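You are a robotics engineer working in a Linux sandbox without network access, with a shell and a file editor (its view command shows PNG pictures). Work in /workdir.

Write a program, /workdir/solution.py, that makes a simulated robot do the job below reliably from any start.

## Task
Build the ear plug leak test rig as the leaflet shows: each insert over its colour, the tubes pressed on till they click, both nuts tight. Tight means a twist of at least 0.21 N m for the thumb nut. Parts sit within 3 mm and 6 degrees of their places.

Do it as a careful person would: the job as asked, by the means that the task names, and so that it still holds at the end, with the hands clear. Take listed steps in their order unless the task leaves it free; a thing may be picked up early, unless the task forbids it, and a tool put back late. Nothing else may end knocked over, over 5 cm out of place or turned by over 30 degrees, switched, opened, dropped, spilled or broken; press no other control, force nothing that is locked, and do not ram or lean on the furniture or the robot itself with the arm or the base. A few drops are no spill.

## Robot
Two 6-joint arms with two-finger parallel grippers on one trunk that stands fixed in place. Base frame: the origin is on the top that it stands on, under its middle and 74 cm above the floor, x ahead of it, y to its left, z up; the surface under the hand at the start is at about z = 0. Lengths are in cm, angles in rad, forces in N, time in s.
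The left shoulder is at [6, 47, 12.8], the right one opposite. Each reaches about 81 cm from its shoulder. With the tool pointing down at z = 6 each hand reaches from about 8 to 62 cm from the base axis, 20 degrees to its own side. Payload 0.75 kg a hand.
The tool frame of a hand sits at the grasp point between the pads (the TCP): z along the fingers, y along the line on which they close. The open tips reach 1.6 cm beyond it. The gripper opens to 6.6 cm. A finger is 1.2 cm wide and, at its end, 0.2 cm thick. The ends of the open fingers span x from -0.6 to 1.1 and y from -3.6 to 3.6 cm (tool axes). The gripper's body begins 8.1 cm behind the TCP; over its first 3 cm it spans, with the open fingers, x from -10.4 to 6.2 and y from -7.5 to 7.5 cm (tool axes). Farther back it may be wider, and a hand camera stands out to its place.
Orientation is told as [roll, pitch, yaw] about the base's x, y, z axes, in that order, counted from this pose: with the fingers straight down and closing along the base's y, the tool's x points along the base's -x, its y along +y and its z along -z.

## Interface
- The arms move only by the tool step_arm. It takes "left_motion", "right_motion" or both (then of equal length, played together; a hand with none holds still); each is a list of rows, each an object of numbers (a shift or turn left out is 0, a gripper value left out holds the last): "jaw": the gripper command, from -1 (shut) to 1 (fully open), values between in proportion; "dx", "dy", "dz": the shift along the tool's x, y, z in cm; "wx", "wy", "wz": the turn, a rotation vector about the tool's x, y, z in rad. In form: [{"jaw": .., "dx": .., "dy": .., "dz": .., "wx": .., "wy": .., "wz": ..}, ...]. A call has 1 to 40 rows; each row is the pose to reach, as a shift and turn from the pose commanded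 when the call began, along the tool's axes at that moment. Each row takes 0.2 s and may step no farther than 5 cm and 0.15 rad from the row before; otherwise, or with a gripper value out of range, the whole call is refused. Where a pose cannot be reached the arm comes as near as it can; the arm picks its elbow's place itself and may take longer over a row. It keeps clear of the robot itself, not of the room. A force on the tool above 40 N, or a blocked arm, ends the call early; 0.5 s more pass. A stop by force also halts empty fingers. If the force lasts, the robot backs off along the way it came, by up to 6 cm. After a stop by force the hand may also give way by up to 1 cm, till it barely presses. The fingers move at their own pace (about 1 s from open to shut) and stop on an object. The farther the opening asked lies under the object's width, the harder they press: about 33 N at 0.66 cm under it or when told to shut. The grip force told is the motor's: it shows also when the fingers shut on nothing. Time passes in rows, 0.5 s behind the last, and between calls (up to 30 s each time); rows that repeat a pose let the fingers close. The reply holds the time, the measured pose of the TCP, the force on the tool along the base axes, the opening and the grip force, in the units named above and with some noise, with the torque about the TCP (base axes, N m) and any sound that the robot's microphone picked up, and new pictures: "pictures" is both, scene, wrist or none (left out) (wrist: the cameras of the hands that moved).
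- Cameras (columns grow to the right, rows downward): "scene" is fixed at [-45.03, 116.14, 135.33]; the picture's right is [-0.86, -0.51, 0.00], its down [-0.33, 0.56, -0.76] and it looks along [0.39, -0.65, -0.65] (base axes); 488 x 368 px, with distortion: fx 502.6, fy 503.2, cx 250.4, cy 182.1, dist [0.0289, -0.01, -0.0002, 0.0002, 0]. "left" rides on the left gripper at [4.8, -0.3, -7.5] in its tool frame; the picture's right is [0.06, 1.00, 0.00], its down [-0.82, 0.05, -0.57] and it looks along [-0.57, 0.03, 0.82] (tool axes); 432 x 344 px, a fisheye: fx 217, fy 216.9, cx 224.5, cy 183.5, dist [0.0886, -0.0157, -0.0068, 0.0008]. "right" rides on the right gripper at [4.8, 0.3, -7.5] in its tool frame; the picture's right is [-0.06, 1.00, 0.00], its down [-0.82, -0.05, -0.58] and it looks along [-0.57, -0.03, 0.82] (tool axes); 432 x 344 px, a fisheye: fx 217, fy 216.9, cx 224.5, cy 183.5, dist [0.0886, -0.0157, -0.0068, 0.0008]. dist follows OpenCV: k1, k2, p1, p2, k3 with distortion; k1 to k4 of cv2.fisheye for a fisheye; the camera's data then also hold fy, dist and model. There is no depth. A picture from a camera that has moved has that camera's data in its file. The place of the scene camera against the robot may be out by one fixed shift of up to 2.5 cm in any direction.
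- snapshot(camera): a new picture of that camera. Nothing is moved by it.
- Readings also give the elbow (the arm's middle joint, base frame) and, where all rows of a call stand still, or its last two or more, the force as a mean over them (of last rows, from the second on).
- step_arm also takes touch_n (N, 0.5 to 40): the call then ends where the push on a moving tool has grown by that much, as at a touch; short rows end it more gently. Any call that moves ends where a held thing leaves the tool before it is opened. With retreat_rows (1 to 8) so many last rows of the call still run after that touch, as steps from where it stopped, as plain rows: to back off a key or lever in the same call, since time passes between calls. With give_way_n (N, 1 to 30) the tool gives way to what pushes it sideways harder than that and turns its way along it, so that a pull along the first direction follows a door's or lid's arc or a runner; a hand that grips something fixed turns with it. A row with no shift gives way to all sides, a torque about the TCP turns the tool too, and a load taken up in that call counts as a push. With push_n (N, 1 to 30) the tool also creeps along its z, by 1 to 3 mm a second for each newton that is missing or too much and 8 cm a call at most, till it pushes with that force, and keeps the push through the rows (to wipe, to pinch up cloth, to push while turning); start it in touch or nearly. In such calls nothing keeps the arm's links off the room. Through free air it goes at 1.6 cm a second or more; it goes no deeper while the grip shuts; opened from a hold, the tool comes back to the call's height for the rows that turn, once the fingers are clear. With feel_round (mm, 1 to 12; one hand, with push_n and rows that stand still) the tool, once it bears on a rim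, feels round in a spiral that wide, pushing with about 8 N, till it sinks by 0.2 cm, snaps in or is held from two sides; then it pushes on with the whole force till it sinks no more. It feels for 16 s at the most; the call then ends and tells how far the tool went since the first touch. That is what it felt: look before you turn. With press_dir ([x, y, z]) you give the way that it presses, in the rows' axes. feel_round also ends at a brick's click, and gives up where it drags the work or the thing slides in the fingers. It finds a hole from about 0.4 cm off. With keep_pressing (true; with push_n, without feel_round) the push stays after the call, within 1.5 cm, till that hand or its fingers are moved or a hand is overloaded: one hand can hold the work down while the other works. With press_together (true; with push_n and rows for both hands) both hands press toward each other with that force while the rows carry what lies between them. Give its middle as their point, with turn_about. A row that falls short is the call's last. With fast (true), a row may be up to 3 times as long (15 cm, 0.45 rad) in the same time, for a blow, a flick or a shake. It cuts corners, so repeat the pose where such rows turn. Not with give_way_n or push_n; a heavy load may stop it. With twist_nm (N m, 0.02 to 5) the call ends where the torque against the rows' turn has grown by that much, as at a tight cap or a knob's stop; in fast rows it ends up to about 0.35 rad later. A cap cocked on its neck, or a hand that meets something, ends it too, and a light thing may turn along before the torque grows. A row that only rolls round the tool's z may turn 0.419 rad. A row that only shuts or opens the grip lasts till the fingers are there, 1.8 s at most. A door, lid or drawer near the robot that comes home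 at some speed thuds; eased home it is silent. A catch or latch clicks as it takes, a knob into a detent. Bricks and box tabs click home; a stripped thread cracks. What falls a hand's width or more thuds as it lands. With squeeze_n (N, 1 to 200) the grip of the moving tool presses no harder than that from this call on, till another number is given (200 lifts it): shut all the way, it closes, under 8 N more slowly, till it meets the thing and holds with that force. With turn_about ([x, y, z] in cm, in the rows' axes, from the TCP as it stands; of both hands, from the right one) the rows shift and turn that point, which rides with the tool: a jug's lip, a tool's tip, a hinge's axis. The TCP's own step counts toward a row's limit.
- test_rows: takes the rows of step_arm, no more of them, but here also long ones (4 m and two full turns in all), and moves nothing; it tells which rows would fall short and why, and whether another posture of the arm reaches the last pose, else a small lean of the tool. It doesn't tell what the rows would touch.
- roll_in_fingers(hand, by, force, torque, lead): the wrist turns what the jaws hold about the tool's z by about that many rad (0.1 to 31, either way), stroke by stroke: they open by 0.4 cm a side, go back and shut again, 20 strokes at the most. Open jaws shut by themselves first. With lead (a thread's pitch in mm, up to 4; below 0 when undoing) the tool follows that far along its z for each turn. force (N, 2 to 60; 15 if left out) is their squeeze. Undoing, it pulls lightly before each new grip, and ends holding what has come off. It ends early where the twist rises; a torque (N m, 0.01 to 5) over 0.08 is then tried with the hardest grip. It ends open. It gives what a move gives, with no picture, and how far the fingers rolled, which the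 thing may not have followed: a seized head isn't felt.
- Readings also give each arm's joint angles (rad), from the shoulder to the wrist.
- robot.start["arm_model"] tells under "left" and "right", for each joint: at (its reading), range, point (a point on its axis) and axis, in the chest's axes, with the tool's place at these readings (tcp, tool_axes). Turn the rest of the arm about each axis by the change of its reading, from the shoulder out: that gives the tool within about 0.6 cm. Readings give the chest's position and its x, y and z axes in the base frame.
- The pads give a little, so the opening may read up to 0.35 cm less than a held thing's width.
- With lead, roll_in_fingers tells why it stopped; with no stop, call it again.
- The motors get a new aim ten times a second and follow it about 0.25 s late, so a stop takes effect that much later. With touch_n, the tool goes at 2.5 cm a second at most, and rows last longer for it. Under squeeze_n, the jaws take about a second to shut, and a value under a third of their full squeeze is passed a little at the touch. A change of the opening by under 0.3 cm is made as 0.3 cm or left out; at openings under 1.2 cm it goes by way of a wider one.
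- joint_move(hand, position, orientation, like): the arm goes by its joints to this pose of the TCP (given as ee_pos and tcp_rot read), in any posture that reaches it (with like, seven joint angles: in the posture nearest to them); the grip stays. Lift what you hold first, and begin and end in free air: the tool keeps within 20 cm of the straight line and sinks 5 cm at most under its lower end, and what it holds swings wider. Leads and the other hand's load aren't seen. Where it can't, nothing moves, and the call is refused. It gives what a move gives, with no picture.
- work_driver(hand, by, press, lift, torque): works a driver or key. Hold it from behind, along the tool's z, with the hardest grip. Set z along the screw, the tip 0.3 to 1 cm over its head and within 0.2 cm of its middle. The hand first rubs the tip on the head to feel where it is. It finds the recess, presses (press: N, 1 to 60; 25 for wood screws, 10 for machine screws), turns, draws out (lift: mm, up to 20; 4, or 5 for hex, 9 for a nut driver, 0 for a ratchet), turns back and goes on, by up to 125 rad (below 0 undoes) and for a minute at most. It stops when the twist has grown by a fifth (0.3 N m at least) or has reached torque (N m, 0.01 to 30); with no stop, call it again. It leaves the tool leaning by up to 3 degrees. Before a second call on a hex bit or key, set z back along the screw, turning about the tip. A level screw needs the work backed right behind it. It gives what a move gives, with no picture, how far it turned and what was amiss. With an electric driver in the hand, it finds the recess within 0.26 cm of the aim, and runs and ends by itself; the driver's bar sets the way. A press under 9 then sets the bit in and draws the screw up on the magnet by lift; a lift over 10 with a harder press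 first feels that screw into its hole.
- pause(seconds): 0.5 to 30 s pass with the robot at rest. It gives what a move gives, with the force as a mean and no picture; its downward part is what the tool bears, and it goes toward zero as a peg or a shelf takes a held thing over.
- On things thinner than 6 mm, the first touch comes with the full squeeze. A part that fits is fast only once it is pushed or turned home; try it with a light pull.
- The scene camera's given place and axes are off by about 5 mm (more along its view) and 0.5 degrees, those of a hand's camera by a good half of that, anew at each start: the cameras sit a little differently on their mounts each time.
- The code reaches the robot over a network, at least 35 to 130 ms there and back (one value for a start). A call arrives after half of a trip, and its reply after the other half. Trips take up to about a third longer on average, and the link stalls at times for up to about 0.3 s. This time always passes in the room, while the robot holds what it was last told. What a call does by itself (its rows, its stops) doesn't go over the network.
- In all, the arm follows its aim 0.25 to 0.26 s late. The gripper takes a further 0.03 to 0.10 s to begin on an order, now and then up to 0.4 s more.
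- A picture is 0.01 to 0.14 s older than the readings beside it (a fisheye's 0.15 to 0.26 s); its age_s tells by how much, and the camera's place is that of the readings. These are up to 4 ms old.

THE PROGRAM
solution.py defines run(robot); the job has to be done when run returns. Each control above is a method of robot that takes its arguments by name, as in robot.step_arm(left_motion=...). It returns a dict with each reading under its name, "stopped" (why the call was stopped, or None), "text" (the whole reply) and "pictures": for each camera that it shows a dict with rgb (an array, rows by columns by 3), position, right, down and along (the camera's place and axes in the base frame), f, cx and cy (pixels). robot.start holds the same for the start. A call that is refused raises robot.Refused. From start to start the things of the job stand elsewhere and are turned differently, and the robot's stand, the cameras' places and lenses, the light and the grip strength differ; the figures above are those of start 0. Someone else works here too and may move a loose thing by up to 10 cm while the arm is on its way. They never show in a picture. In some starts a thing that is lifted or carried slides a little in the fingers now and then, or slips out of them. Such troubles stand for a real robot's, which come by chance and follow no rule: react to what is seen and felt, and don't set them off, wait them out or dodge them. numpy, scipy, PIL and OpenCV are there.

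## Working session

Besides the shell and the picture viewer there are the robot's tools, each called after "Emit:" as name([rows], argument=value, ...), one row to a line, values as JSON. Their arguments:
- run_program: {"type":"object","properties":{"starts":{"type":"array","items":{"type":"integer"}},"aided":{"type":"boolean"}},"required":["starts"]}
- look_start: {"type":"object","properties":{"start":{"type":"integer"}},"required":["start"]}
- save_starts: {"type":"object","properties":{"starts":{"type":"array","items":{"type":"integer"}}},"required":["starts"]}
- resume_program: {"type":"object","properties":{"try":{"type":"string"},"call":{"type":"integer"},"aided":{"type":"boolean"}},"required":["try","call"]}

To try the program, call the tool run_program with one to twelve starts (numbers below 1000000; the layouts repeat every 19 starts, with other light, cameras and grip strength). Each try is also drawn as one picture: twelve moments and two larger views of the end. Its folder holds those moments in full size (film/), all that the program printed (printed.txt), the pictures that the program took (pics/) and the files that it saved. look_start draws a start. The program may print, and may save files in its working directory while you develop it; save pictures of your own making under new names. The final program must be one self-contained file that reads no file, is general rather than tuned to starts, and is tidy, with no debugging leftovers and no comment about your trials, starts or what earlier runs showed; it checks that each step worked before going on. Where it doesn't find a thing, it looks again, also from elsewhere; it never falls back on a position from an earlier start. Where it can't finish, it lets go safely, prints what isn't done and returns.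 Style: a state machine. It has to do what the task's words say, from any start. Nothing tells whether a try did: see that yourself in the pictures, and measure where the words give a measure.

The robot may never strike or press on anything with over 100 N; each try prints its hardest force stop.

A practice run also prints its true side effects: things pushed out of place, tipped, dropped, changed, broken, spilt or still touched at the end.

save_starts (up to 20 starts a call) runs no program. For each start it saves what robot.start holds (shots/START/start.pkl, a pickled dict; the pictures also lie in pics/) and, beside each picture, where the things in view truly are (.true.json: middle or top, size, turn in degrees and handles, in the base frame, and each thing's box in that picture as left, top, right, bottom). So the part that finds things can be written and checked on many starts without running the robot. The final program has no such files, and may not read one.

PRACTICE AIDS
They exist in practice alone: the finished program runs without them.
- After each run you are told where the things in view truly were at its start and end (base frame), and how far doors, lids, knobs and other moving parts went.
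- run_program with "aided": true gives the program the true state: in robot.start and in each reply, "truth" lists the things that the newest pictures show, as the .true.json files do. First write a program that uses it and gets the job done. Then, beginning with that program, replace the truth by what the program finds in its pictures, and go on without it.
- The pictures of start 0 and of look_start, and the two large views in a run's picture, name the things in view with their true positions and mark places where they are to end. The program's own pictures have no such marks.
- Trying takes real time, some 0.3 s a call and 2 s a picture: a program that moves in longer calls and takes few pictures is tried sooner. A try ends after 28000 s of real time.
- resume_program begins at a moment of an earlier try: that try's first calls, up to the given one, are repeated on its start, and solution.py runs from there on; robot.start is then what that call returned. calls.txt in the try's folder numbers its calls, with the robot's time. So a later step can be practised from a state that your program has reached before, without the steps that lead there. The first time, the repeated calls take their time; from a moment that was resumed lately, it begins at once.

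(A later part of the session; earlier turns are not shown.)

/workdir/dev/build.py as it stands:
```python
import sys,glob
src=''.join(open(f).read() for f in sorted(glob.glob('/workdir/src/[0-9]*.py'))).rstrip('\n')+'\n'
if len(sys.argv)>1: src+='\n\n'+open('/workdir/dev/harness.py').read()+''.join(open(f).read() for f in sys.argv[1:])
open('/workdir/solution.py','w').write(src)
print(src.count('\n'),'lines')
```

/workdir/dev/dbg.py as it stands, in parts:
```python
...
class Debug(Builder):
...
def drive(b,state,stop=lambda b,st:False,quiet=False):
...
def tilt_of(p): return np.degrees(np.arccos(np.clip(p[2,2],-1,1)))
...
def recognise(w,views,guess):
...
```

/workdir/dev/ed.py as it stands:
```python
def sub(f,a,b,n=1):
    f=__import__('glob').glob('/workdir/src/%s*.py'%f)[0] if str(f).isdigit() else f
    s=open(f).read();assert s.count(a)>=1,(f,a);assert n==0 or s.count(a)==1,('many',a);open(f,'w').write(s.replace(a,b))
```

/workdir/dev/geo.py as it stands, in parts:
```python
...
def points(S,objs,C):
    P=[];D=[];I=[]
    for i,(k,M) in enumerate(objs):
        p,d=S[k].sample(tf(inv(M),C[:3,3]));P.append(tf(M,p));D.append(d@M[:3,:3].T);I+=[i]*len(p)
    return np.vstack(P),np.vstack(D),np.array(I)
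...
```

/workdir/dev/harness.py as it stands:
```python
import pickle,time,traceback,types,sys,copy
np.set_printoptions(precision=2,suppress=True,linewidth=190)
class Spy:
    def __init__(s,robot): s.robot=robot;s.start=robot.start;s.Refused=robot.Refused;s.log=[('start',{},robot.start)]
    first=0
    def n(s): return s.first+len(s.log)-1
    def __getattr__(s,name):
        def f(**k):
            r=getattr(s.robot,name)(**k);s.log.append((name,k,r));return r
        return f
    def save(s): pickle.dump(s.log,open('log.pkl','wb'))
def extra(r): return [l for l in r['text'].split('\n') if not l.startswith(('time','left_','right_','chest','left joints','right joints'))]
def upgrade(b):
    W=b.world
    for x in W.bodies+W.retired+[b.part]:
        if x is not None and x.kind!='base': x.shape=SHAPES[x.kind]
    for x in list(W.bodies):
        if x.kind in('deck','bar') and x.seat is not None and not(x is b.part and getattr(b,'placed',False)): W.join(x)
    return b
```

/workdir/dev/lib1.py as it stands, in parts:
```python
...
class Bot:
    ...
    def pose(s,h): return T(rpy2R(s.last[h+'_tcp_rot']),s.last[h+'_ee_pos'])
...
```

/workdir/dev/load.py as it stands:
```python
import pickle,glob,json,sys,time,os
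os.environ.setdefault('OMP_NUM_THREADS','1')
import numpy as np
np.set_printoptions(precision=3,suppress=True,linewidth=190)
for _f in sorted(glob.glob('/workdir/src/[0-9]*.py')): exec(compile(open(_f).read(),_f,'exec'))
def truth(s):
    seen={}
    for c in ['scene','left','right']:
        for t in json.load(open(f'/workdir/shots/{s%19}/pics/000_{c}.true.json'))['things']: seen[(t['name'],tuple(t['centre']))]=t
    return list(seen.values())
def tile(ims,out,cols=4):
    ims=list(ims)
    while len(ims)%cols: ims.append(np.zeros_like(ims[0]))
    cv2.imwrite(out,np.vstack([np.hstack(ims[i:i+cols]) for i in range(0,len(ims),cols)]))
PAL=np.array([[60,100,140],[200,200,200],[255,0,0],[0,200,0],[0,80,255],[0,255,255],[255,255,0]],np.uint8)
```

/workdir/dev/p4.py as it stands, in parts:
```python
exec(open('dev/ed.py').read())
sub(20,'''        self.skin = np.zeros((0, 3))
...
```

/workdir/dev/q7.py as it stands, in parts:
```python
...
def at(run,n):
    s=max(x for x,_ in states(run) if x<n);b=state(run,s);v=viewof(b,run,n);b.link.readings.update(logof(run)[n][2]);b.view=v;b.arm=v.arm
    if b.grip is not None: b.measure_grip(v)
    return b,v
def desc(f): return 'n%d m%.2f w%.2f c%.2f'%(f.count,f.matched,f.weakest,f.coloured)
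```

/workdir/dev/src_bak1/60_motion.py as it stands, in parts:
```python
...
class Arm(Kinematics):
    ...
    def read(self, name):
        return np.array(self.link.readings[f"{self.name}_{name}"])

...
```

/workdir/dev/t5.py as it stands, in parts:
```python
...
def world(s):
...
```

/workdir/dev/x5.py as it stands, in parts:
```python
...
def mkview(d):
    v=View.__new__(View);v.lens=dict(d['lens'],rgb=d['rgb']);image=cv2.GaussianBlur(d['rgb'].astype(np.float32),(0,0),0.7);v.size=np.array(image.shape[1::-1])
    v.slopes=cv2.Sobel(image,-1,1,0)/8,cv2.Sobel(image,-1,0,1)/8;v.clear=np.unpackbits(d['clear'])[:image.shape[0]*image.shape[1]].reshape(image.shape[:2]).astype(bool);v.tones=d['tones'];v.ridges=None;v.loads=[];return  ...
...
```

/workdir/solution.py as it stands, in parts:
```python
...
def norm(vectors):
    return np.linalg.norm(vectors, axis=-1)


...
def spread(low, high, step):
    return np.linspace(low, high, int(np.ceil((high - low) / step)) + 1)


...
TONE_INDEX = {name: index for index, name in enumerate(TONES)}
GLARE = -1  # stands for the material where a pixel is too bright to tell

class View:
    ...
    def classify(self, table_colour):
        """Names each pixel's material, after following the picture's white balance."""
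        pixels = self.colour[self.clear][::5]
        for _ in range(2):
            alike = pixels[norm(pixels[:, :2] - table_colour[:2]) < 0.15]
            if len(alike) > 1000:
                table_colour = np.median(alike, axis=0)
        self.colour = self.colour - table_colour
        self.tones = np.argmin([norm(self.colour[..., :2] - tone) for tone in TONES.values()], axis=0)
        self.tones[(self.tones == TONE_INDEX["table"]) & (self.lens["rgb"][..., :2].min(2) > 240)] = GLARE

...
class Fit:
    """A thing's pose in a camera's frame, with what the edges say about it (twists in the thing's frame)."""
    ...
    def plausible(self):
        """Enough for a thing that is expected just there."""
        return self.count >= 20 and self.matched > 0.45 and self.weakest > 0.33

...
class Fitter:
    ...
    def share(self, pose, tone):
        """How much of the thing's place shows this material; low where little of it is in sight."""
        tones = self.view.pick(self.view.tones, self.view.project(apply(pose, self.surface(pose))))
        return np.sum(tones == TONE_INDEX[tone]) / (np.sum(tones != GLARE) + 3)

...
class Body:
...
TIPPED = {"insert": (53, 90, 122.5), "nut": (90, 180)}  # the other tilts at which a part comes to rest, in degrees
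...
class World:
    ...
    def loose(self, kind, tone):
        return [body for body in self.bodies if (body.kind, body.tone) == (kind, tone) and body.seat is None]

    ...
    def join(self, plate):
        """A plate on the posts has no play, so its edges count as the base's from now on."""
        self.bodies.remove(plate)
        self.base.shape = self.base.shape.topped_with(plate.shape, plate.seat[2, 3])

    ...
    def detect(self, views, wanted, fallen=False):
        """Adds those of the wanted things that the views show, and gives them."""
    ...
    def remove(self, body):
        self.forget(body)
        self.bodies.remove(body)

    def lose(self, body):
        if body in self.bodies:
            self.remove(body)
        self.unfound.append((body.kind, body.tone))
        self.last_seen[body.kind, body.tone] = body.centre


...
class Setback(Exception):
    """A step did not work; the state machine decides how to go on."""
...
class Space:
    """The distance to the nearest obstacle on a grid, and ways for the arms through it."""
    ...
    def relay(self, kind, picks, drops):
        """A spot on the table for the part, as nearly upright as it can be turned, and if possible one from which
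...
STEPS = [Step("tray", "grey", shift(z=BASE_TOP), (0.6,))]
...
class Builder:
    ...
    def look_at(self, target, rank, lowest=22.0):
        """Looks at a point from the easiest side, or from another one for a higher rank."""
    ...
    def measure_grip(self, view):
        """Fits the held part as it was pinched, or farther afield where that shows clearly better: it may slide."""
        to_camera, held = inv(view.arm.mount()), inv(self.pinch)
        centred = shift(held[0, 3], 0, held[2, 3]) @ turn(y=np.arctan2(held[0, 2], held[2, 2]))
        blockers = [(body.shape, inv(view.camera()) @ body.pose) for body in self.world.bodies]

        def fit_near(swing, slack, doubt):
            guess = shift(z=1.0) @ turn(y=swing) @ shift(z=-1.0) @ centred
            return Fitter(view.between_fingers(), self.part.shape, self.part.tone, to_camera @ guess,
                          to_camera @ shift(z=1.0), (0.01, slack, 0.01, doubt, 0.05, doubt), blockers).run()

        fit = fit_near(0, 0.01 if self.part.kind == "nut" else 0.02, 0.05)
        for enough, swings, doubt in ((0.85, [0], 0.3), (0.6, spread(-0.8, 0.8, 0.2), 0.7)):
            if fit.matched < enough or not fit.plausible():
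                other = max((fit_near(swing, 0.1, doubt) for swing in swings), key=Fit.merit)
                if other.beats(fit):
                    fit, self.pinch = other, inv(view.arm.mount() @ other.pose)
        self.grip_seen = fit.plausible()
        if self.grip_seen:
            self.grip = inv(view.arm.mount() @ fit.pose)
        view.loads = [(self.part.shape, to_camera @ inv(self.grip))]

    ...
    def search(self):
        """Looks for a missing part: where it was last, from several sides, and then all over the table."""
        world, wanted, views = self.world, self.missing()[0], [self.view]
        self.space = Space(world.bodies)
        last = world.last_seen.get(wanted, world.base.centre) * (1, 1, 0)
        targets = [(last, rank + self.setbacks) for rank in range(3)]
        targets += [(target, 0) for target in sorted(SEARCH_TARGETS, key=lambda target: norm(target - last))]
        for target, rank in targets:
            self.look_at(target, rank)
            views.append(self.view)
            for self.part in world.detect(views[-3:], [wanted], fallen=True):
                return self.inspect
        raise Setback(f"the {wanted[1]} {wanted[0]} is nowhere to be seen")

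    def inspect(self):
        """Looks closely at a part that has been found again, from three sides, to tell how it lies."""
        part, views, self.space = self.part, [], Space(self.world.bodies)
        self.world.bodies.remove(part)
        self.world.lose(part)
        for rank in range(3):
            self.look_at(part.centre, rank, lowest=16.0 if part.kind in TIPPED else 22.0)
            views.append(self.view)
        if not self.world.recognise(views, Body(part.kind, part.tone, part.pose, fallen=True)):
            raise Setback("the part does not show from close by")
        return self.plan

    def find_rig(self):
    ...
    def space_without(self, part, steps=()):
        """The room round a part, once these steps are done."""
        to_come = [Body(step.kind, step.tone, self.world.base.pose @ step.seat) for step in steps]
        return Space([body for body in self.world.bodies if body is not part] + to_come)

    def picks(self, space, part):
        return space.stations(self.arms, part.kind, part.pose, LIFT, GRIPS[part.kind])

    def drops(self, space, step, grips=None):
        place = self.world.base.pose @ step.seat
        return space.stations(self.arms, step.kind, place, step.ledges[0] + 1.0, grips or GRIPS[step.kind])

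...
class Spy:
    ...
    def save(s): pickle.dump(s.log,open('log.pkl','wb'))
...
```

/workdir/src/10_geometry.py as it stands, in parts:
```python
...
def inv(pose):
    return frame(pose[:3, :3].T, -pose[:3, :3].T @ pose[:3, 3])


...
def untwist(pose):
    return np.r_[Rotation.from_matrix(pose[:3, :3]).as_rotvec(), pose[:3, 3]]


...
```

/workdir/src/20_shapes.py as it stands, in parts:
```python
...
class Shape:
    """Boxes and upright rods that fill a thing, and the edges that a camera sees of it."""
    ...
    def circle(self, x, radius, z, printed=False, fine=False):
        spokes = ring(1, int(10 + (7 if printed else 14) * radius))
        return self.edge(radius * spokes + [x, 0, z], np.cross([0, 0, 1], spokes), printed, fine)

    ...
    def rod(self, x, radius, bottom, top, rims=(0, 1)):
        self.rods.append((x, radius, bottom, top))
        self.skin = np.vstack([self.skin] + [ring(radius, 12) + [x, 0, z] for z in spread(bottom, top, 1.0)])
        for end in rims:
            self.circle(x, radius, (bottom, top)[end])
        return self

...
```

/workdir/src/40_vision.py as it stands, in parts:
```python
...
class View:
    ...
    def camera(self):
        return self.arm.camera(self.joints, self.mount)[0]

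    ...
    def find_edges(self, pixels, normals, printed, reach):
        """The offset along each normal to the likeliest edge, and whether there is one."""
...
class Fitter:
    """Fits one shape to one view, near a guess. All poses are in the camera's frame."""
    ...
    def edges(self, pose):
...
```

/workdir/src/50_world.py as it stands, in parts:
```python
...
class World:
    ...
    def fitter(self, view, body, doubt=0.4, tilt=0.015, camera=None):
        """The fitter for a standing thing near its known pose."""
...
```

```bash
cd /workdir; cp -r src src_bak_ctx6; cat > /tmp/e.py <<'EOF'
exec(open('dev/ed.py').read())
sub(40,'GLARE = -1  # stands for the material where a pixel is too bright to tell','UNCLEAR = -1  # stands for the material where a pixel is too bright or too dark to tell')
sub(40,'''        self.tones[(self.tones == TONE_INDEX["table"]) & (self.lens["rgb"][..., :2].min(2) > 240)] = GLARE''',
'''        extreme = (self.lens["rgb"][..., :2].min(2) > 240) | (self.colour[..., 2] < -0.9)
        self.tones[(self.tones == TONE_INDEX["table"]) & extreme] = UNCLEAR''')
sub(40,'tones != GLARE','tones != UNCLEAR')
sub(80,'''        fit = fit_near(0, 0.01 if self.part.kind == "nut" else 0.02, 0.05)
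        for enough, swings, doubt in ((0.85, [0], 0.3), (0.6, spread(-0.8, 0.8, 0.2), 0.7)):
            if fit.matched < enough or not fit.plausible():
                other = max((fit_near(swing, 0.1, doubt) for swing in swings), key=Fit.merit)''',
'''        tight, loose = (0.01, 0.02) if self.part.kind == "nut" else (0.02, 0.1)
        fit = fit_near(0, tight, 0.05)
        for enough, swings, slack, doubt in ((0.85, [0], loose, 0.3), (0.6, spread(-0.8, 0.8, 0.2), 0.1, 0.7)):
            if fit.matched < enough or not fit.plausible():
                other = max((fit_near(swing, slack, doubt) for swing in swings), key=Fit.merit)''')
sub(80,'''            for self.part in world.detect(views[-3:], [wanted], fallen=True):
                return self.inspect
        raise Setback(f"the {wanted[1]} {wanted[0]} is nowhere to be seen")

    def inspect(self):
        """Looks closely at a part that has been found again, from three sides, to tell how it lies."""
        part, views, self.space = self.part, [], Space(self.world.bodies)
        self.world.bodies.remove(part)
        self.world.lose(part)
        for rank in range(3):
            self.look_at(part.centre, rank, lowest=16.0 if part.kind in TIPPED else 22.0)
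            views.append(self.view)
        if not self.world.recognise(views, Body(part.kind, part.tone, part.pose, fallen=True)):
            raise Setback("the part does not show from close by")
        return self.plan
''','''            for part in world.detect(views[-3:], [wanted], fallen=True):
                if self.inspect(part):
                    return self.plan
                views.clear()
        raise Setback(f"the {wanted[1]} {wanted[0]} is nowhere to be seen")

    def inspect(self, part):
        """Looks closely from three sides at what seems to be the part. Gives it as it lies, or None."""
        views, self.space = [], Space(self.world.bodies)
        self.world.bodies.remove(part)
        self.world.unfound.append((part.kind, part.tone))
        for rank in range(3):
            self.look_at(part.centre, rank, lowest=16.0 if part.kind in TIPPED else 22.0)
            views.append(self.view)
        return self.world.recognise(views, Body(part.kind, part.tone, part.pose, fallen=True))
''')
EOF
python /tmp/e.py
cat > dev/x7.py <<'EOF'
def run(robot):
    b=Debug(robot);out=sys.stdout;sys.stdout=open('log.txt','w',buffering=1);notes=[]
    at_plan=lambda b,st:st.__name__=='plan'
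    def go(st): drive(b,st,at_plan)
    go(b.survey);g=globals();real=g['resting_poses']
    def move(part,way):
        b.part,b.space,b.chosen,b.setbacks=part,b.space_without(part),[],0
        if way is not None: g['resting_poses']=lambda kind:[real(kind)[way]]
        try:
            b.pick,b.drop,b.spot=b.space.relay(part.kind,b.picks(b.space,part),b.drops(b.space,b.step) if way is None else {})
        finally: g['resting_poses']=real
        want=tilt_of(b.spot);go(b.approach)
        if b.grip is not None:
            b.grip_tries=9;go(b.reroute)
        if part in b.world.bodies: b.world.lose(part)
        go(b.search);part=b.world.bodies[-1]
        notes.append('%s want %.0f seen %.0f z %.2f'%(part.kind,want,tilt_of(part.pose),part.pose[2,3]));return part
    try:
        for kind,tone,ways in (('nut','brass',(1,2,None,None)),('insert',('blue','green','orange')[int(robot.start['left_force'][0]*10)%3],(1,2,3,None,None))):
            b.todo=[s for s in STEPS if (s.kind,s.tone)==(kind,tone)][:1]+STEPS
            part=min(b.world.loose(kind,tone),key=lambda p:norm(p.centre-(22,0,0)))
            for way in ways:
                if way is None and tilt_of(part.pose)<10: break
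                try: part=move(part,way)
                except Setback as e: notes.append(str(e))
    except Exception: notes.append(traceback.format_exc()[-600:])
    b.spy.save();sys.stdout=out;print('\n'.join(notes))
EOF
python dev/build.py dev/dbg.py dev/x7.py; python -c "import ast;ast.parse(open('solution.py').read())"
```

```text
2211 lines
```

Emit:
run_program(starts=[63,66,72])

```text
start 63: the program ran to its end; ended at 601 s after 184 calls; force stops 0; side effects: none; picture: runs/051_start63/film.png
truly, at the start (base frame, cm): leak rig base middle [33.4, -13.7, 9.5], turned 150.0 degrees; drip tray middle [11.1, -10.5, 1.3], turned -99.0 degrees; deck plate middle [33.8, 29.4, 0.5], turned 5.0 degrees; canal insert middle [34.0, 8.9, 2.2], turned -141.0 degrees; canal insert middle [19.3, -30.7, 2.2], turned -144.0 degrees; canal insert middle [34.0, 17.0, 2.2], turned 138.0 degrees; clamp bar middle [36.2, -41.0, 0.6], turned -87.0 degrees; water tube middle [28.0, -31.8, 1.5], turned -38.0 degrees; water tube middle [44.2, -9.3, 1.5], turned 145.0 degrees; water tube middle [45.1, 6.5, 1.5], turned -96.0 degrees; thumb nut middle [42.2, 16.7, 0.8], turned -38.0 degrees; thumb nut middle [21.9, 13.9, 0.8], turned -58.0 degrees; leak rig leaflet middle [60.4, -9.0, 13.3], turned -90.0 degrees
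truly, at the end (base frame, cm): leak rig base middle [33.4, -13.7, 9.5], turned 150.0 degrees; drip tray middle [11.1, -10.5, 1.3], turned -99.0 degrees; deck plate middle [33.8, 29.4, 0.5], turned 5.0 degrees; canal insert middle [34.0, 8.9, 2.2], turned -141.0 degrees; canal insert middle [19.3, -30.7, 2.2], turned -144.0 degrees; canal insert middle [7.8, -26.1, 2.2], turned 79.0 degrees; clamp bar middle [36.2, -41.0, 0.6], turned -87.0 degrees; water tube middle [28.0, -31.8, 1.5], turned -38.0 degrees; water tube middle [44.2, -9.3, 1.5], turned 145.0 degrees; water tube middle [45.1, 6.5, 1.5], turned -96.0 degrees; thumb nut middle [42.2, 16.7, 0.8], turned -38.0 degrees; thumb nut middle [29.6, 17.1, 0.8], turned -51.0 degrees; teal swim shirt middle [33.3, 57.0, 3.0], its own corners (two of the hem, then the upper outer ends) [[25.6, 59.1, 0.2], [32.2, 54.1, 0.5], [32.1, 48.4, 0.1], [27.8, 65.9, 0.1]], the middle of its top edge [43.2, 54.5, 0.9], 18% lying open
nut want 90 seen 0 z -0.14
there is no spot to set the part down
insert want 53 seen 53 z 0.88
insert want 90 seen 90 z 1.92
there is no spot to set the part down
insert want 0 seen 0 z -0.07

start 66: the program ran to its end; ended at 1015 s after 326 calls; force stops 0; side effects: none; picture: runs/051_start66/film.png
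truly, at the start (base frame, cm): leak rig base middle [27.1, -4.5, 9.5], turned -89.0 degrees; drip tray middle [16.4, -13.2, 1.3], turned -100.0 degrees; deck plate middle [33.6, 29.0, 0.5], turned -83.0 degrees; canal insert middle [29.8, -35.3, 2.2], turned 169.0 degrees; canal insert middle [-0.9, -15.7, 2.2], turned 7.0 degrees; canal insert middle [25.8, 14.0, 2.2], turned -164.0 degrees; clamp bar middle [44.9, -35.1, 0.6], turned 104.0 degrees; water tube middle [38.9, 5.7, 1.5], turned -18.0 degrees; water tube middle [12.8, -27.3, 1.5], turned -86.0 degrees; water tube middle [31.8, -27.3, 1.5], turned 148.0 degrees; thumb nut middle [-1.7, 7.8, 0.8], turned -173.0 degrees; thumb nut middle [12.5, 12.6, 0.8], turned -175.0 degrees; teal swim shirt middle [28.3, 62.0, 3.0], its own corners (two of the hem, then the upper outer ends) [[20.6, 64.1, 0.2], [27.2, 59.1, 0.5], [27.1, 53.4, 0.1], [22.8, 70.9, 0.1]], the middle of its top edge [38.2, 59.5, 0.9], 18% lying open
truly, at the end (base frame, cm): leak rig base middle [27.1, -4.5, 9.5], turned -89.0 degrees; drip tray middle [16.4, -13.2, 1.3], turned -100.0 degrees; deck plate middle [33.6, 29.0, 0.5], turned -83.0 degrees; canal insert middle [14.0, 1.9, 2.2], turned -147.0 degrees; canal insert middle [-0.9, -15.7, 2.2], turned 7.0 degrees; canal insert middle [25.8, 14.0, 2.2], turned -164.0 degrees; clamp bar middle [44.9, -35.1, 0.6], turned 104.0 degrees; water tube middle [38.9, 5.7, 1.5], turned -18.0 degrees; water tube middle [12.8, -27.3, 1.5], turned -86.0 degrees; water tube middle [31.8, -27.3, 1.5], turned 148.0 degrees; thumb nut middle [-1.7, 7.8, 0.8], turned -173.0 degrees; thumb nut middle [20.1, 21.8, 0.8], turned -135.0 degrees; teal swim shirt middle [28.3, 62.0, 3.0], its own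 corners (two of the hem, then the upper outer ends) [[20.6, 64.1, 0.2], [27.2, 59.1, 0.5], [27.1, 53.4, 0.1], [22.8, 70.9, 0.1]], the middle of its top edge [38.2, 59.5, 0.9], 18% lying open; leak rig leaflet middle [53.8, 0.4, 13.3], turned -91.0 degrees
nut want 90 seen 90 z 1.51
there is no spot to set the part down
nut want 0 seen 90 z 1.53
nut want 0 seen 0 z 0.43
insert want 53 seen 53 z 0.83
insert want 90 seen 90 z 1.90
insert want 123 seen 122 z 2.76
insert want 53 seen 53 z 0.96
insert want 0 seen 0 z 0.06

start 72: the program ran to its end; ended at 980 s after 308 calls; force stops 0; side effects: none; picture: runs/051_start72/film.png
truly, at the start (base frame, cm): leak rig base middle [33.0, -4.0, 9.5], turned -90.0 degrees; drip tray middle [23.9, -5.2, 1.3], turned -91.0 degrees; deck plate middle [41.0, 32.5, 0.5], turned -7.0 degrees; canal insert middle [20.8, -19.1, 2.2], turned 16.0 degrees; canal insert middle [13.2, -19.3, 2.2], turned 19.0 degrees; canal insert middle [45.3, 11.3, 2.2], turned -154.0 degrees; clamp bar middle [39.5, -32.3, 0.6], turned -13.0 degrees; water tube middle [12.6, -31.3, 1.5], turned -153.0 degrees; water tube middle [37.1, -23.8, 1.5], turned -77.0 degrees; water tube middle [44.3, -0.8, 1.5], turned -95.0 degrees; thumb nut middle [27.1, 14.5, 0.8], turned -55.0 degrees; thumb nut middle [15.7, 0.5, 0.8], turned -35.0 degrees; leak rig leaflet middle [60.4, -4.0, 13.3], turned -90.0 degrees
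truly, at the end (base frame, cm): leak rig base middle [33.0, -4.0, 9.5], turned -90.0 degrees; drip tray middle [23.9, -5.2, 1.3], turned -91.0 degrees; deck plate middle [41.0, 32.5, 0.5], turned -7.0 degrees; canal insert middle [20.8, -19.1, 2.2], turned 16.0 degrees; canal insert middle [11.6, -16.1, 2.2], turned 12.0 degrees; canal insert middle [45.3, 11.3, 2.2], turned -154.0 degrees; clamp bar middle [39.5, -32.3, 0.6], turned -13.0 degrees; water tube middle [12.6, -31.3, 1.5], turned -153.0 degrees; water tube middle [37.1, -23.8, 1.5], turned -77.0 degrees; water tube middle [44.3, -0.8, 1.5], turned -95.0 degrees; thumb nut middle [27.1, 14.5, 0.8], turned -55.0 degrees; thumb nut middle [11.5, -3.9, 1.4], turned 135.0 degrees; teal swim shirt middle [33.3, 62.0, 3.0], its own corners (two of the hem, then the upper outer ends) [[25.6, 64.1, 0.2], [32.2, 59.1, 0.5], [32.1, 53.4, 0.1], [27.8, 70.9, 0.1]], the middle of its top edge [43.2, 59.5, 0.9], 18% lying open
nut want 90 seen 90 z 1.31
there is no spot to set the part down
nut want 0 seen 90 z 1.47
nut want 0 seen 90 z 1.43
insert want 53 seen 53 z 0.90
insert want 90 seen 90 z 1.93
insert want 123 seen 123 z 2.76
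insert want 53 seen 53 z 0.89
insert want 0 seen 0 z 0.01
```

```bash
cd /workdir; grep -v '^   #.*look [a-zB]*$' runs/051_start72/log.txt | sed -n 1,75p | cut -c1-190
```

```text
#0 t0/0 survey fit the tray at x = 0.0
   unfound []
#39 t117/106 approach fit the nut at x = -9.8
#42 t149/122 grasp fit the nut at x = -9.8
#50 t168/134 carry fit the nut at x = -9.8
#50 t168/134 arrive fit the nut at x = -9.8
   #52 look ii miss [[-0.21, 1.72, 5.32]] Fz -1.7
#52 t178/143 seat fit the nut at x = -9.8
#58 t193/154 release fit the nut at x = -9.8
#65 t204/162 search fit the nut at x = -9.8
   recognise nut [11.6  -4.    0.71] {0: 30, 90: 70, 180: 0} (array([11.92, -3.89,  1.44]), 'tilt 90', 2)
   recognise nut [11.92 -3.89  1.44] {0: 21, 90: 120, 180: 0} (array([11.86, -3.89,  1.31]), 'tilt 90', 3)
#77 t236/197 approach fit the nut at x = -9.8
SETBACK Setback (fit the nut at x = -9.8): the part is not where it was
#80 t258/208 recover fit the nut at x = -9.8
#82 t262/212 search fit the nut at x = -9.8
   recognise nut [11.6  -3.6   0.71] {0: 0, 90: 73, 180: 0} (array([11.91, -3.83,  1.48]), 'tilt 90', 2)
   recognise nut [11.91 -3.83  1.48] {0: 0, 90: 108, 180: 28} (array([11.9 , -3.8 ,  1.47]), 'tilt 90', 3)
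#95 t304/259 approach fit the nut at x = -9.8
SETBACK Setback (fit the nut at x = -9.8): the part is not where it was
#98 t330/275 recover fit the nut at x = -9.8
#100 t334/279 search fit the nut at x = -9.8
   recognise nut [11.6  -4.    0.71] {0: 0, 90: 70, 180: 0} (array([11.89, -3.85,  1.44]), 'tilt 90', 2)
   recognise nut [11.89 -3.85  1.44] {0: 21, 90: 100, 180: 0} (array([11.88, -3.79,  1.43]), 'tilt 90', 3)
#113 t375/318 approach fit the orange insert at x = 0.0
   #117 look btttiin base d 0.1 -0.3 -0.0
#117 t398/334 grasp fit the orange insert at x = 0.0
#125 t418/351 carry fit the orange insert at x = 0.0
#125 t418/351 arrive fit the orange insert at x = 0.0
   #127 look  miss [[0.54, -0.06, 5.43]] Fz -1.5
#127 t425/361 seat fit the orange insert at x = 0.0
#133 t439/374 release fit the orange insert at x = 0.0
#140 t451/385 search fit the orange insert at x = 0.0
   recognise insert [11.2   6.8   2.33] {0: 0, 53: 120, 90: 67, 123: 95} (array([11.98,  5.98,  2.35]), 'tilt 53', 2)
   recognise insert [11.98  5.98  2.35] {0: 28, 53: 212, 90: 0, 123: 120} (array([11.99,  5.96,  2.3 ]), 'tilt 53', 3)
#153 t493/437 approach fit the orange insert at x = 0.0
#156 t516/454 grasp fit the orange insert at x = 0.0
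   #164 look n grip d [-0.1  0.  -0.4  0.4  1.9  0.9]
#164 t535/469 carry fit the orange insert at x = 0.0
#164 t535/469 arrive fit the orange insert at x = 0.0
   #167 look Btttinn grip d [-0.3 -0.9 -0.   0.3 -0.1  0.1] miss [[-1.53, 1.02, 5.65]] Fz -0.2
#167 t547/484 seat fit the orange insert at x = 0.0
#173 t561/497 release fit the orange insert at x = 0.0
#180 t572/506 search fit the orange insert at x = 0.0
   recognise insert [ 12.8  -14.4    2.33] {0: 29, 53: 38, 90: 131, 123: 36} (array([ 11.93, -14.04,   1.86]), 'tilt 90', 2)
   recognise insert [ 11.93 -14.04   1.86] {0: 26, 53: 32, 90: 192, 123: 40} (array([ 11.92, -14.04,   1.93]), 'tilt 90', 3)
#193 t619/561 approach fit the orange insert at x = 0.0
#197 t643/576 grasp fit the orange insert at x = 0.0
   #205 look Btttin grip d [-0.  -0.3  0.   0.8  0.9 -0.5]
#205 t663/591 carry fit the orange insert at x = 0.0
#205 t663/591 arrive fit the orange insert at x = 0.0
   #207 look tn miss [[0.51, 0.0, 5.46]] Fz -1.5
#207 t673/601 seat fit the orange insert at x = 0.0
#213 t687/613 release fit the orange insert at x = 0.0
#220 t698/622 search fit the orange insert at x = 0.0
   recognise insert [ 11.6  -15.6    2.33] {0: 25, 53: 30, 90: 30, 123: 71, 122: 119} (array([ 12.06, -15.91,   1.57]), 'tilt 122', 2)
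   recognise insert [ 12.06 -15.91   1.57] {0: 0, 53: 97, 90: 58, 123: 159} (array([ 12.08, -15.91,   1.51]), 'tilt 123', 3)
#232 t738/672 approach fit the orange insert at x = 0.0
#235 t760/685 grasp fit the orange insert at x = 0.0
   #243 look tnn grip d [-0.1 -1.3  0.1  1.5 -0.4  0. ]
#243 t778/698 carry fit the orange insert at x = 0.0
#243 t778/698 arrive fit the orange insert at x = 0.0
   #245 look ttin miss [[-0.04, 0.0, 5.41]] Fz -0.3
#245 t788/707 seat fit the orange insert at x = 0.0
#251 t802/719 release fit the orange insert at x = 0.0
#258 t814/728 search fit the orange insert at x = 0.0
   recognise insert [ 12.4  -14.     2.33] {0: 33, 53: 131, 90: 0, 123: 90} (array([ 11.85, -14.02,   2.28]), 'tilt 53', 2)
   recognise insert [ 11.85 -14.02   2.28] {0: 58, 53: 166, 90: 32, 123: 131} (array([ 11.85, -14.04,   2.29]), 'tilt 53', 3)
#270 t854/784 approach fit the orange insert at x = 0.0
#273 t888/802 grasp fit the orange insert at x = 0.0
   #281 look Bttinn grip d [0.1 0.6 0.1 1.  0.3 0. ]
#281 t906/814 carry fit the orange insert at x = 0.0
#281 t906/814 arrive fit the orange insert at x = 0.0
   #283 look ttin grip d [-0.3 -0.9 -0.   0.2 -0.1 -0.3] miss [[0.32, 0.55, 5.53]] Fz -0.9
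#283 t914/823 seat fit the orange insert at x = 0.0
```

```bash
cd /workdir; sed -n 20,40p runs/051_start72/log.txt | cut -c1-150; python - <<'EOF'
import cv2,numpy as np
ims=[cv2.imread('runs/051_start72/v%03d.jpg'%n) for n in (80,98)]
ims=[cv2.resize(i[150:520,250:700],None,fx=1.5,fy=1.5) for i in ims]
cv2.imwrite('dev/m.png',np.hstack(ims))
EOF
```

```text
#77 t236/197 approach fit the nut at x = -9.8
   #80 look ii
SETBACK Setback (fit the nut at x = -9.8): the part is not where it was
#80 t258/208 recover fit the nut at x = -9.8
   #82 look ii
#82 t262/212 search fit the nut at x = -9.8
   #85 look ttiin
   recognise nut [11.6  -3.6   0.71] {0: 0, 90: 73, 180: 0} (array([11.91, -3.83,  1.48]), 'tilt 90', 2)
   #88 look ti
   #91 look Bt
   #95 look Bti
   recognise nut [11.91 -3.83  1.48] {0: 0, 90: 108, 180: 28} (array([11.9 , -3.8 ,  1.47]), 'tilt 90', 3)
#95 t304/259 approach fit the nut at x = -9.8
   #98 look ii
SETBACK Setback (fit the nut at x = -9.8): the part is not where it was
#98 t330/275 recover fit the nut at x = -9.8
   #100 look ii
#100 t334/279 search fit the nut at x = -9.8
   #103 look ttiin
   recognise nut [11.6  -4.    0.71] {0: 0, 90: 70, 180: 0} (array([11.89, -3.85,  1.44]), 'tilt 90', 2)
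   #106 look ti
```

View /workdir/dev/m.png

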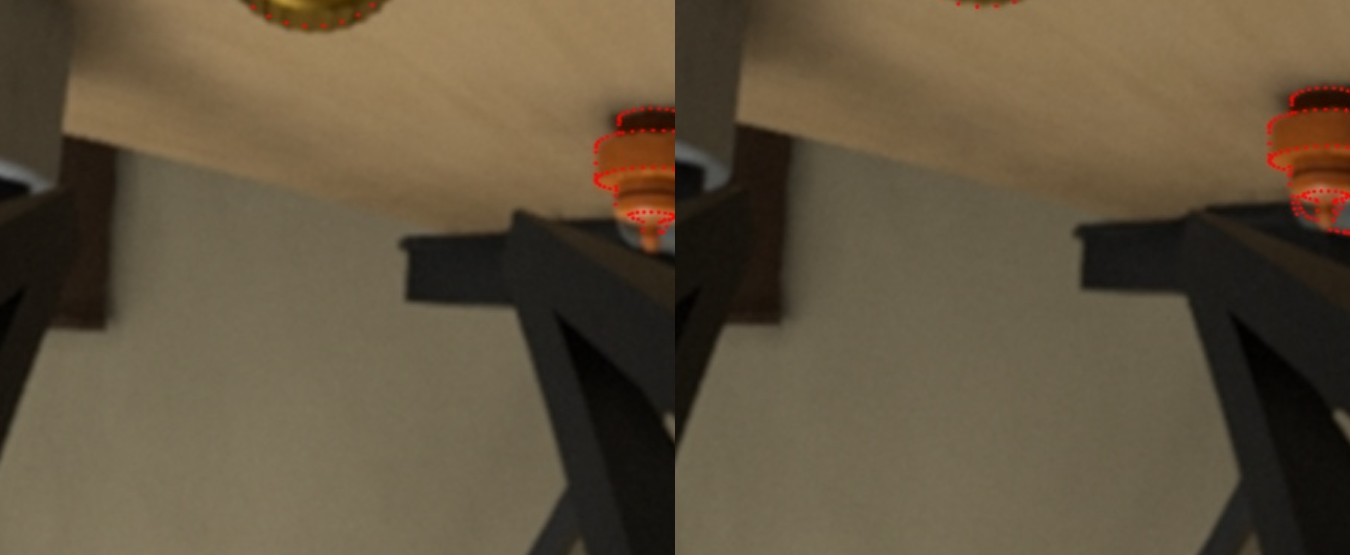

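```bash
cd /workdir; python - <<'EOF'
import cv2,numpy as np
ims=[cv2.imread('runs/051_start72/v%03d.jpg'%n) for n in (80,98)]
ims=[cv2.resize(i[0:220,300:620],None,fx=2,fy=2) for i in ims]
cv2.imwrite('dev/m.png',np.hstack(ims))
EOF
cat dev/q7.py; grep -n "nut" src/20_shapes.py
```

```text
exec(open('/workdir/dev/q6.py').read().split("if __name__=='__main__':\n  for run")[0])
def at(run,n):
    s=max(x for x,_ in states(run) if x<n);b=state(run,s);v=viewof(b,run,n);b.link.readings.update(logof(run)[n][2]);b.view=v;b.arm=v.arm
    if b.grip is not None: b.measure_grip(v)
    return b,v
def desc(f): return 'n%d m%.2f w%.2f c%.2f'%(f.count,f.matched,f.weakest,f.coloured)
100:NUT_START, NUT_END, LEAD = 17.75, 17.0, 0.125 / (2 * np.pi)  # where the thread takes the nut, the bar's top, cm per rad
129:    nut = Shape().rod(0, 0.88, 0, 0.45, rims=(0,)).rod(0, 1.41, 0.45, 1.5, rims=(1,)).rod(0, 1.47, 0.42, 1.2, rims=(0,))
130:    nut.circle(0, 0.44, 0).circle(0, 0.44, 1.5)
134:    return {"base": base, "tray": tray, "deck": deck, "insert": insert, "tube": tube, "bar": bar, "nut": nut,
139:WIDTH = {"tray": 4.4, "deck": 5.0, "bar": 4.0, "insert": 3.8, "tube": 3.2, "nut": 2.9}  # between the fingers
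```

View /workdir/dev/m.png

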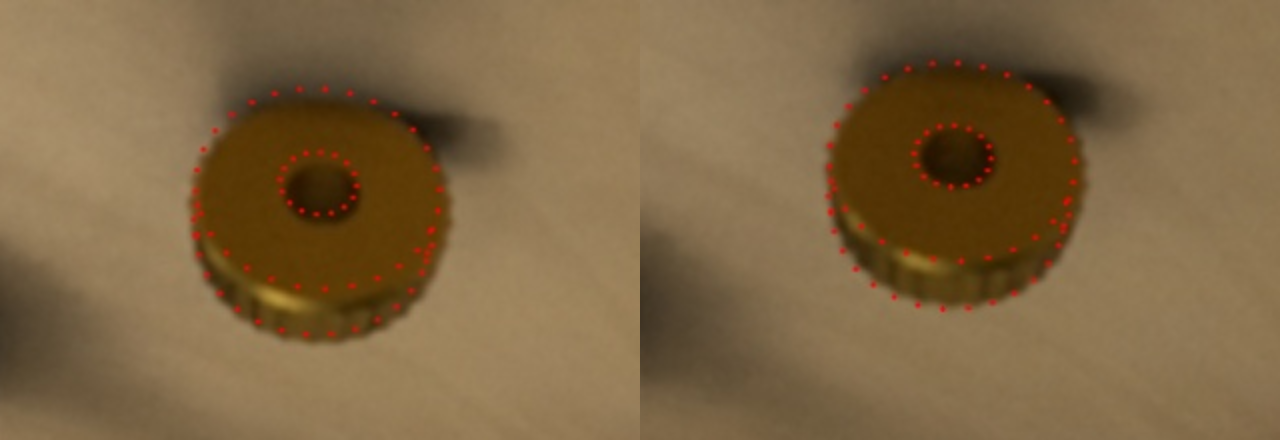

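```bash
cd /workdir; cat > /tmp/a.py <<'EOF'
exec(open('dev/q7.py').read())
for run,n in (('runs/051_start72',80),('runs/051_start72',98)):
    b,v=at(run,n);p=b.part
    f=b.world.fitter(v,p);fit=f.run();print(desc(fit),fit.whole,(v.camera()@fit.pose-p.pose)[:3,3].round(2))
    e=f.edges(fit.pose);off,found=v.find_edges(e.pixels,e.normals,e.printed,2)
    for k in range(len(off)): print(e.points[k].round(1),e.runs[k],'%.1f'%off[k],int(found[k]),end=' | ')
    print()
    break
EOF
python /tmp/a.py; grep -n "def ends" -A8 src/20_shapes.py
```

```text
66:    def ends(self, points):
67-        """Which of the points lie at the one end of a long thing, and which at the other."""
68-        size = np.ptp(self.skin, axis=0)
69-        way = ((points - self.skin.min(0)) / size)[:, size.argmax()]
70-        return [way < 0.2, way > 0.8] if size.max() > 6 else [way < np.inf]
71-
72-    def hides(self, eye, points, grow=-0.04):
73-        """Which of the points the thing covers, seen from the eye."""
74-        rays = points - eyeTraceback (most recent call last):
  File "/tmp/a.py", line 3, in <module>
    b,v=at(run,n);p=b.part
        ~~^^^^^^^
  File "<string>", line 3, in at
  File "<string>", line 6, in states
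FileNotFoundError: [Errno 2] No such file or directory: '/workdir/runs/runs/051_start72/log.txt'
```

```bash
cd /workdir; sed -i "s#runs/051#051#g" /tmp/a.py; python /tmp/a.py
```

```text
n66 m0.76 w0.30 c0.97 True [ 0.07 -0.02  0.16]
[1.4 0.  1.5] 1 -0.1 1 | [1.4 0.3 1.5] 1 -0.0 1 | [1.3 0.6 1.5] 1 0.2 1 | [1.1 0.9 1.5] 1 -0.6 1 | [0.9 1.1 1.5] 0 0.0 1 | [0.7 1.2 1.5] 0 0.5 1 | [0.4 1.4 1.5] 0 0.9 1 | [0.1 1.4 1.5] 0 1.4 1 | [-0.2  1.4  1.5] 0 2.4 1 | [-0.5  1.3  1.5] 0 -2.0 0 | [-0.8  1.2  1.5] 0 -0.1 1 | [-1.   1.   1.5] 1 0.0 1 | [-1.2  0.7  1.5] 1 0.1 1 | [-1.3  0.5  1.5] 1 -0.1 1 | [-1.4  0.2  1.5] 1 -0.0 1 | [-1.4 -0.2  1.5] 1 0.4 1 | [-1.3 -0.5  1.5] 1 0.1 1 | [-1.2 -0.7  1.5] 1 -0.1 1 | [-1.  -1.   1.5] 1 1.4 1 | [-0.8 -1.2  1.5] 0 -2.0 0 | [-0.5 -1.3  1.5] 0 2.6 1 | [-0.2 -1.4  1.5] 0 1.8 1 | [ 0.1 -1.4  1.5] 0 1.2 1 | [ 0.4 -1.4  1.5] 0 1.0 1 | [ 0.7 -1.2  1.5] 0 -0.2 1 | [ 0.9 -1.1  1.5] 0 0.2 1 | [ 1.1 -0.9  1.5] 1 0.0 1 | [ 1.3 -0.6  1.5] 1 -0.8 1 | [ 1.4 -0.3  1.5] 1 -0.1 1 | [-0.2  1.5  0.4] 0 1.4 1 | [-0.5  1.4  0.4] 0 0.6 1 | [-0.7  1.3  0.4] 0 0.1 1 | [-1.   1.1  0.4] 0 -0.3 1 | [-1.2  0.9  0.4] 1 -0.3 1 | [-1.3  0.6  0.4] 1 -0.3 1 | [-1.4  0.3  0.4] 1 -0.4 1 | [-1.5  0.   0.4] 1 -0.6 1 | [-1.4 -0.3  0.4] 1 -0.5 1 | [-1.3 -0.6  0.4] 1 -0.4 1 | [-1.2 -0.9  0.4] 1 -0.3 1 | [-1.  -1.1  0.4] 0 0.1 1 | [-0.7 -1.3  0.4] 0 0.2 1 | [-0.5 -1.4  0.4] 0 0.7 1 | [-0.2 -1.5  0.4] 0 1.7 1 | [0.4 0.  1.5] 1 -0.8 1 | [0.4 0.2 1.5] 1 -0.7 1 | [0.3 0.3 1.5] 1 -0.6 1 | [0.2 0.4 1.5] 0 -0.5 1 | [0.  0.4 1.5] 0 -0.3 1 | [-0.2  0.4  1.5] 0 -0.1 1 | [-0.3  0.3  1.5] 0 -0.0 1 | [-0.4  0.2  1.5] 1 -0.0 1 | [-0.4  0.   1.5] 1 -0.2 1 | [-0.4 -0.2  1.5] 1 -0.1 1 | [-0.3 -0.3  1.5] 1 -0.1 1 | [-0.2 -0.4  1.5] 0 -0.3 1 | [-0.  -0.4  1.5] 0 -0.8 1 | [ 0.2 -0.4  1.5] 0 -0.6 1 | [ 0.3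 -0.3  1.5] 0 -0.5 1 | [ 0.4 -0.2  1.5] 1 -0.6 1 | [-0.3  1.4  1.3] 2 -2.5 1 | [-0.4 -1.4  1.3] 2 2.4 1 | [-0.3  1.4  0.6] 2 -1.3 1 | [-0.3  1.4  1. ] 2 -1.3 1 | [-0.4 -1.4  0.6] 2 1.2 1 | [-0.4 -1.4  1. ] 2 1.1 1 | 
```

```bash
cd /workdir; cat dev/x5.py; sed -n 1,65p src/20_shapes.py
```

```text
exec(open('/workdir/dev/load.py').read())
def mkview(d):
    v=View.__new__(View);v.lens=dict(d['lens'],rgb=d['rgb']);image=cv2.GaussianBlur(d['rgb'].astype(np.float32),(0,0),0.7);v.size=np.array(image.shape[1::-1])
    v.slopes=cv2.Sobel(image,-1,1,0)/8,cv2.Sobel(image,-1,0,1)/8;v.clear=np.unpackbits(d['clear'])[:image.shape[0]*image.shape[1]].reshape(image.shape[:2]).astype(bool);v.tones=d['tones'];v.ridges=None;v.loads=[];return v
D=pickle.load(open('dev/small2.pkl','rb'))
def nut(rh=0.85,zh=0.4):
    s=Shape().rod(0,rh,0,zh,rims=(0,)).rod(0,1.41,zh,1.5,rims=(1,)).rod(0,1.47,zh,1.2,rims=(0,)).circle(0,0.44,1.5).circle(0,0.44,0)
    return s
FL=shift(z=1.5)@turn(y=np.pi)
if __name__=='__main__':
  old=SHAPES['nut'];s=nut()
  for d in D:
    if d['kind']!='nut': continue
    v=mkview(d);sig=(0.015,0.015,0.2,0.4,0.4,0.1) if d['name']=='grasp' else (0.01,0.05,0.01,0.3,0.05,0.3)
    fs=[Fitter(v,sh,'brass',P,d['axes'],sig).run() for sh,P in((old,d['pose']),(s,d['pose']),(s,d['pose']@FL))]
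    print(d['run'][-2:],d['n'],d['name'][:2],' '.join('%d %.2f'%(f.count,f.matched) for f in fs),'| %.0f'%(fs[1].count*(fs[1].matched-.5)-fs[2].count*(fs[2].matched-.5)),end=' ;  ' if d['name']=='grasp' else '\n')
# ------------------------------------------------------------------------------------ shapes

class Shape:
    """Boxes and upright rods that fill a thing, and the edges that a camera sees of it."""

    def __init__(self):
        self.boxes, self.rods = [], []
        self.points, self.tangents = np.zeros((0, 3)), np.zeros((0, 3))
        self.printed = np.zeros(0, bool)  # a thin dark line, not the border between two faces
        self.fine = np.zeros(0, bool)     # a detail that shows only from close by
        self.skin = np.zeros((0, 3))

    def edge(self, points, tangents, printed=False, fine=False):
        self.points = np.vstack([self.points, points])
        self.fine = np.r_[self.fine, np.full(len(points), fine)]
        self.printed = np.r_[self.printed, np.full(len(points), printed)]
        self.tangents = np.vstack([self.tangents, np.broadcast_to(tangents, points.shape)])
        return self

    def rectangle(self, x, y, half_x, half_y, z):
        for side in (-1, 1):
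            along, across = spread(0.3 - half_x, half_x - 0.3, 0.8), spread(0.3 - half_y, half_y - 0.3, 0.6)
            self.edge(np.outer(along, [1, 0, 0]) + [x, y + side * half_y, z], [1, 0, 0])
            self.edge(np.outer(across, [0, 1, 0]) + [x + side * half_x, y, z], [0, 1, 0])
        return self

    def circle(self, x, radius, z, printed=False, fine=False):
        spokes = ring(1, int(10 + (7 if printed else 14) * radius))
        return self.edge(radius * spokes + [x, 0, z], np.cross([0, 0, 1], spokes), printed, fine)

    def box(self, half_x, half_y, top):
        low, high = np.array([-half_x, -half_y, 0]), np.array([half_x, half_y, top])
        self.boxes.append((low, high))
        self.skin = np.vstack([self.skin, box_skin(low, high, 1.0)])
        return self.rectangle(0, 0, half_x, half_y, 0).rectangle(0, 0, half_x, half_y, top)

    def rod(self, x, radius, bottom, top, rims=(0, 1)):
        self.rods.append((x, radius, bottom, top))
        self.skin = np.vstack([self.skin] + [ring(radius, 12) + [x, 0, z] for z in spread(bottom, top, 1.0)])
        for end in rims:
            self.circle(x, radius, (bottom, top)[end])
        return self

    def topped_with(self, plate, z):
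        """A copy with a plate lying on it at this height."""
        both, lift = copy.deepcopy(self), (0, 0, z)
        both.boxes += [(low + lift, high + lift) for low, high in plate.boxes]
        both.skin = np.vstack([self.skin, plate.skin + lift])
        return both.edge(plate.points + lift, plate.tangents)

    def outline(self, eye):
        """Edge points and their directions, with the flanks of the rods as seen from the eye."""
        kept = ~self.fine | (norm(eye) < 20)
        points = [self.points[kept]]
        for x, radius, bottom, top in self.rods:
            bearing = np.arctan2(eye[1], eye[0] - x)
            opening = np.arccos(radius / max(np.hypot(eye[0] - x, eye[1]), radius))
            heights = np.outer(spread(bottom + 0.2, top - 0.2, 0.6), [0, 0, 1])
            for angle in (bearing - opening, bearing + opening):
                points.append(heights + [x + radius * np.cos(angle), radius * np.sin(angle), 0])
        points = np.vstack(points)
        flanks = len(points) - kept.sum()
        tangents = np.vstack([self.tangents[kept], np.tile([0, 0, 1], (flanks, 1))])
        return points, tangents, np.pad(self.printed[kept], (0, flanks))
```

```bash
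cd /workdir; cat > /tmp/b.py <<'EOF'
exec(open('/workdir/dev/x5.py').read().split("if __name__")[0])
def nut2(r1,r2,z2,rh=0.88):
    return Shape().rod(0,rh,0,0.45,rims=(0,)).rod(0,r1,0.45,1.5,rims=(1,)).rod(0,r2,0.42,z2,rims=(0,)).circle(0,0.44,1.5).circle(0,0.44,0)
V=[(d,mkview(d)) for d in D if d['kind']=='nut']
print(len(V),Counter(d['name'] for d,_ in V))
for par in ((1.41,1.47,1.2),(1.41,1.5,1.36),(1.43,1.5,1.36),(1.45,1.5,1.36),(1.47,1.5,1.36),(1.43,1.48,1.36)):
    s=nut2(*par);R={}
    for d,v in V:
        sig=(0.015,0.015,0.2,0.4,0.4,0.1) if d['name']=='grasp' else (0.01,0.05,0.01,0.3,0.05,0.3)
        f=Fitter(v,s,'brass',d['pose'],d['axes'],sig).run();R.setdefault(d['name'],[]).append((f.matched,f.weakest,*(untwist(inv(d['pose'])@f.pose)[3:]*10)))
    print(par,{k:(np.mean(x,0).round(2).tolist(),np.min(x,0)[:2].round(2).tolist()) for k,x in R.items()})
EOF
python /tmp/b.py
```

```text
105 Counter({'grasp': 42, 'carry': 40, 'arrive': 23})
(1.41, 1.47, 1.2) {'grasp': ([0.81, 0.66, 0.29, -0.03, 0.07], [0.65, 0.4]), 'carry': ([0.83, 0.6, 0.04, 0.01, -0.02], [0.68, 0.5]), 'arrive': ([0.81, 0.61, 0.12, 0.02, 0.09], [0.68, 0.5])}
(1.41, 1.5, 1.36) {'grasp': ([0.81, 0.71, 0.37, -0.11, -0.25], [0.64, 0.38]), 'carry': ([0.82, 0.55, 0.37, 0.0, -0.33], [0.66, 0.38]), 'arrive': ([0.79, 0.54, 0.4, 0.0, -0.3], [0.67, 0.38])}
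(1.43, 1.5, 1.36) {'grasp': ([0.84, 0.72, 0.36, -0.15, -0.66], [0.65, 0.38]), 'carry': ([0.82, 0.51, 0.63, 0.02, -0.89], [0.63, 0.38]), 'arrive': ([0.8, 0.51, 0.64, 0.01, -0.79], [0.66, 0.38])}
(1.45, 1.5, 1.36) {'grasp': ([0.84, 0.73, 0.35, -0.15, -0.97], [0.67, 0.38]), 'carry': ([0.82, 0.5, 0.88, 0.03, -1.4], [0.6, 0.38]), 'arrive': ([0.8, 0.51, 0.94, 0.01, -1.21], [0.65, 0.38])}
(1.47, 1.5, 1.36) {'grasp': ([0.82, 0.68, 0.26, 0.01, -0.76], [0.58, 0.36]), 'carry': ([0.8, 0.55, 1.16, 0.05, -1.96], [0.66, 0.21]), 'arrive': ([0.78, 0.55, 1.28, 0.01, -1.81], [0.66, 0.36])}
(1.43, 1.48, 1.36) {'grasp': ([0.84, 0.71, 0.32, -0.06, -0.45], [0.64, 0.38]), 'carry': ([0.82, 0.5, 0.33, 0.02, -0.63], [0.61, 0.38]), 'arrive': ([0.81, 0.5, 0.43, 0.02, -0.54], [0.66, 0.38])}
```

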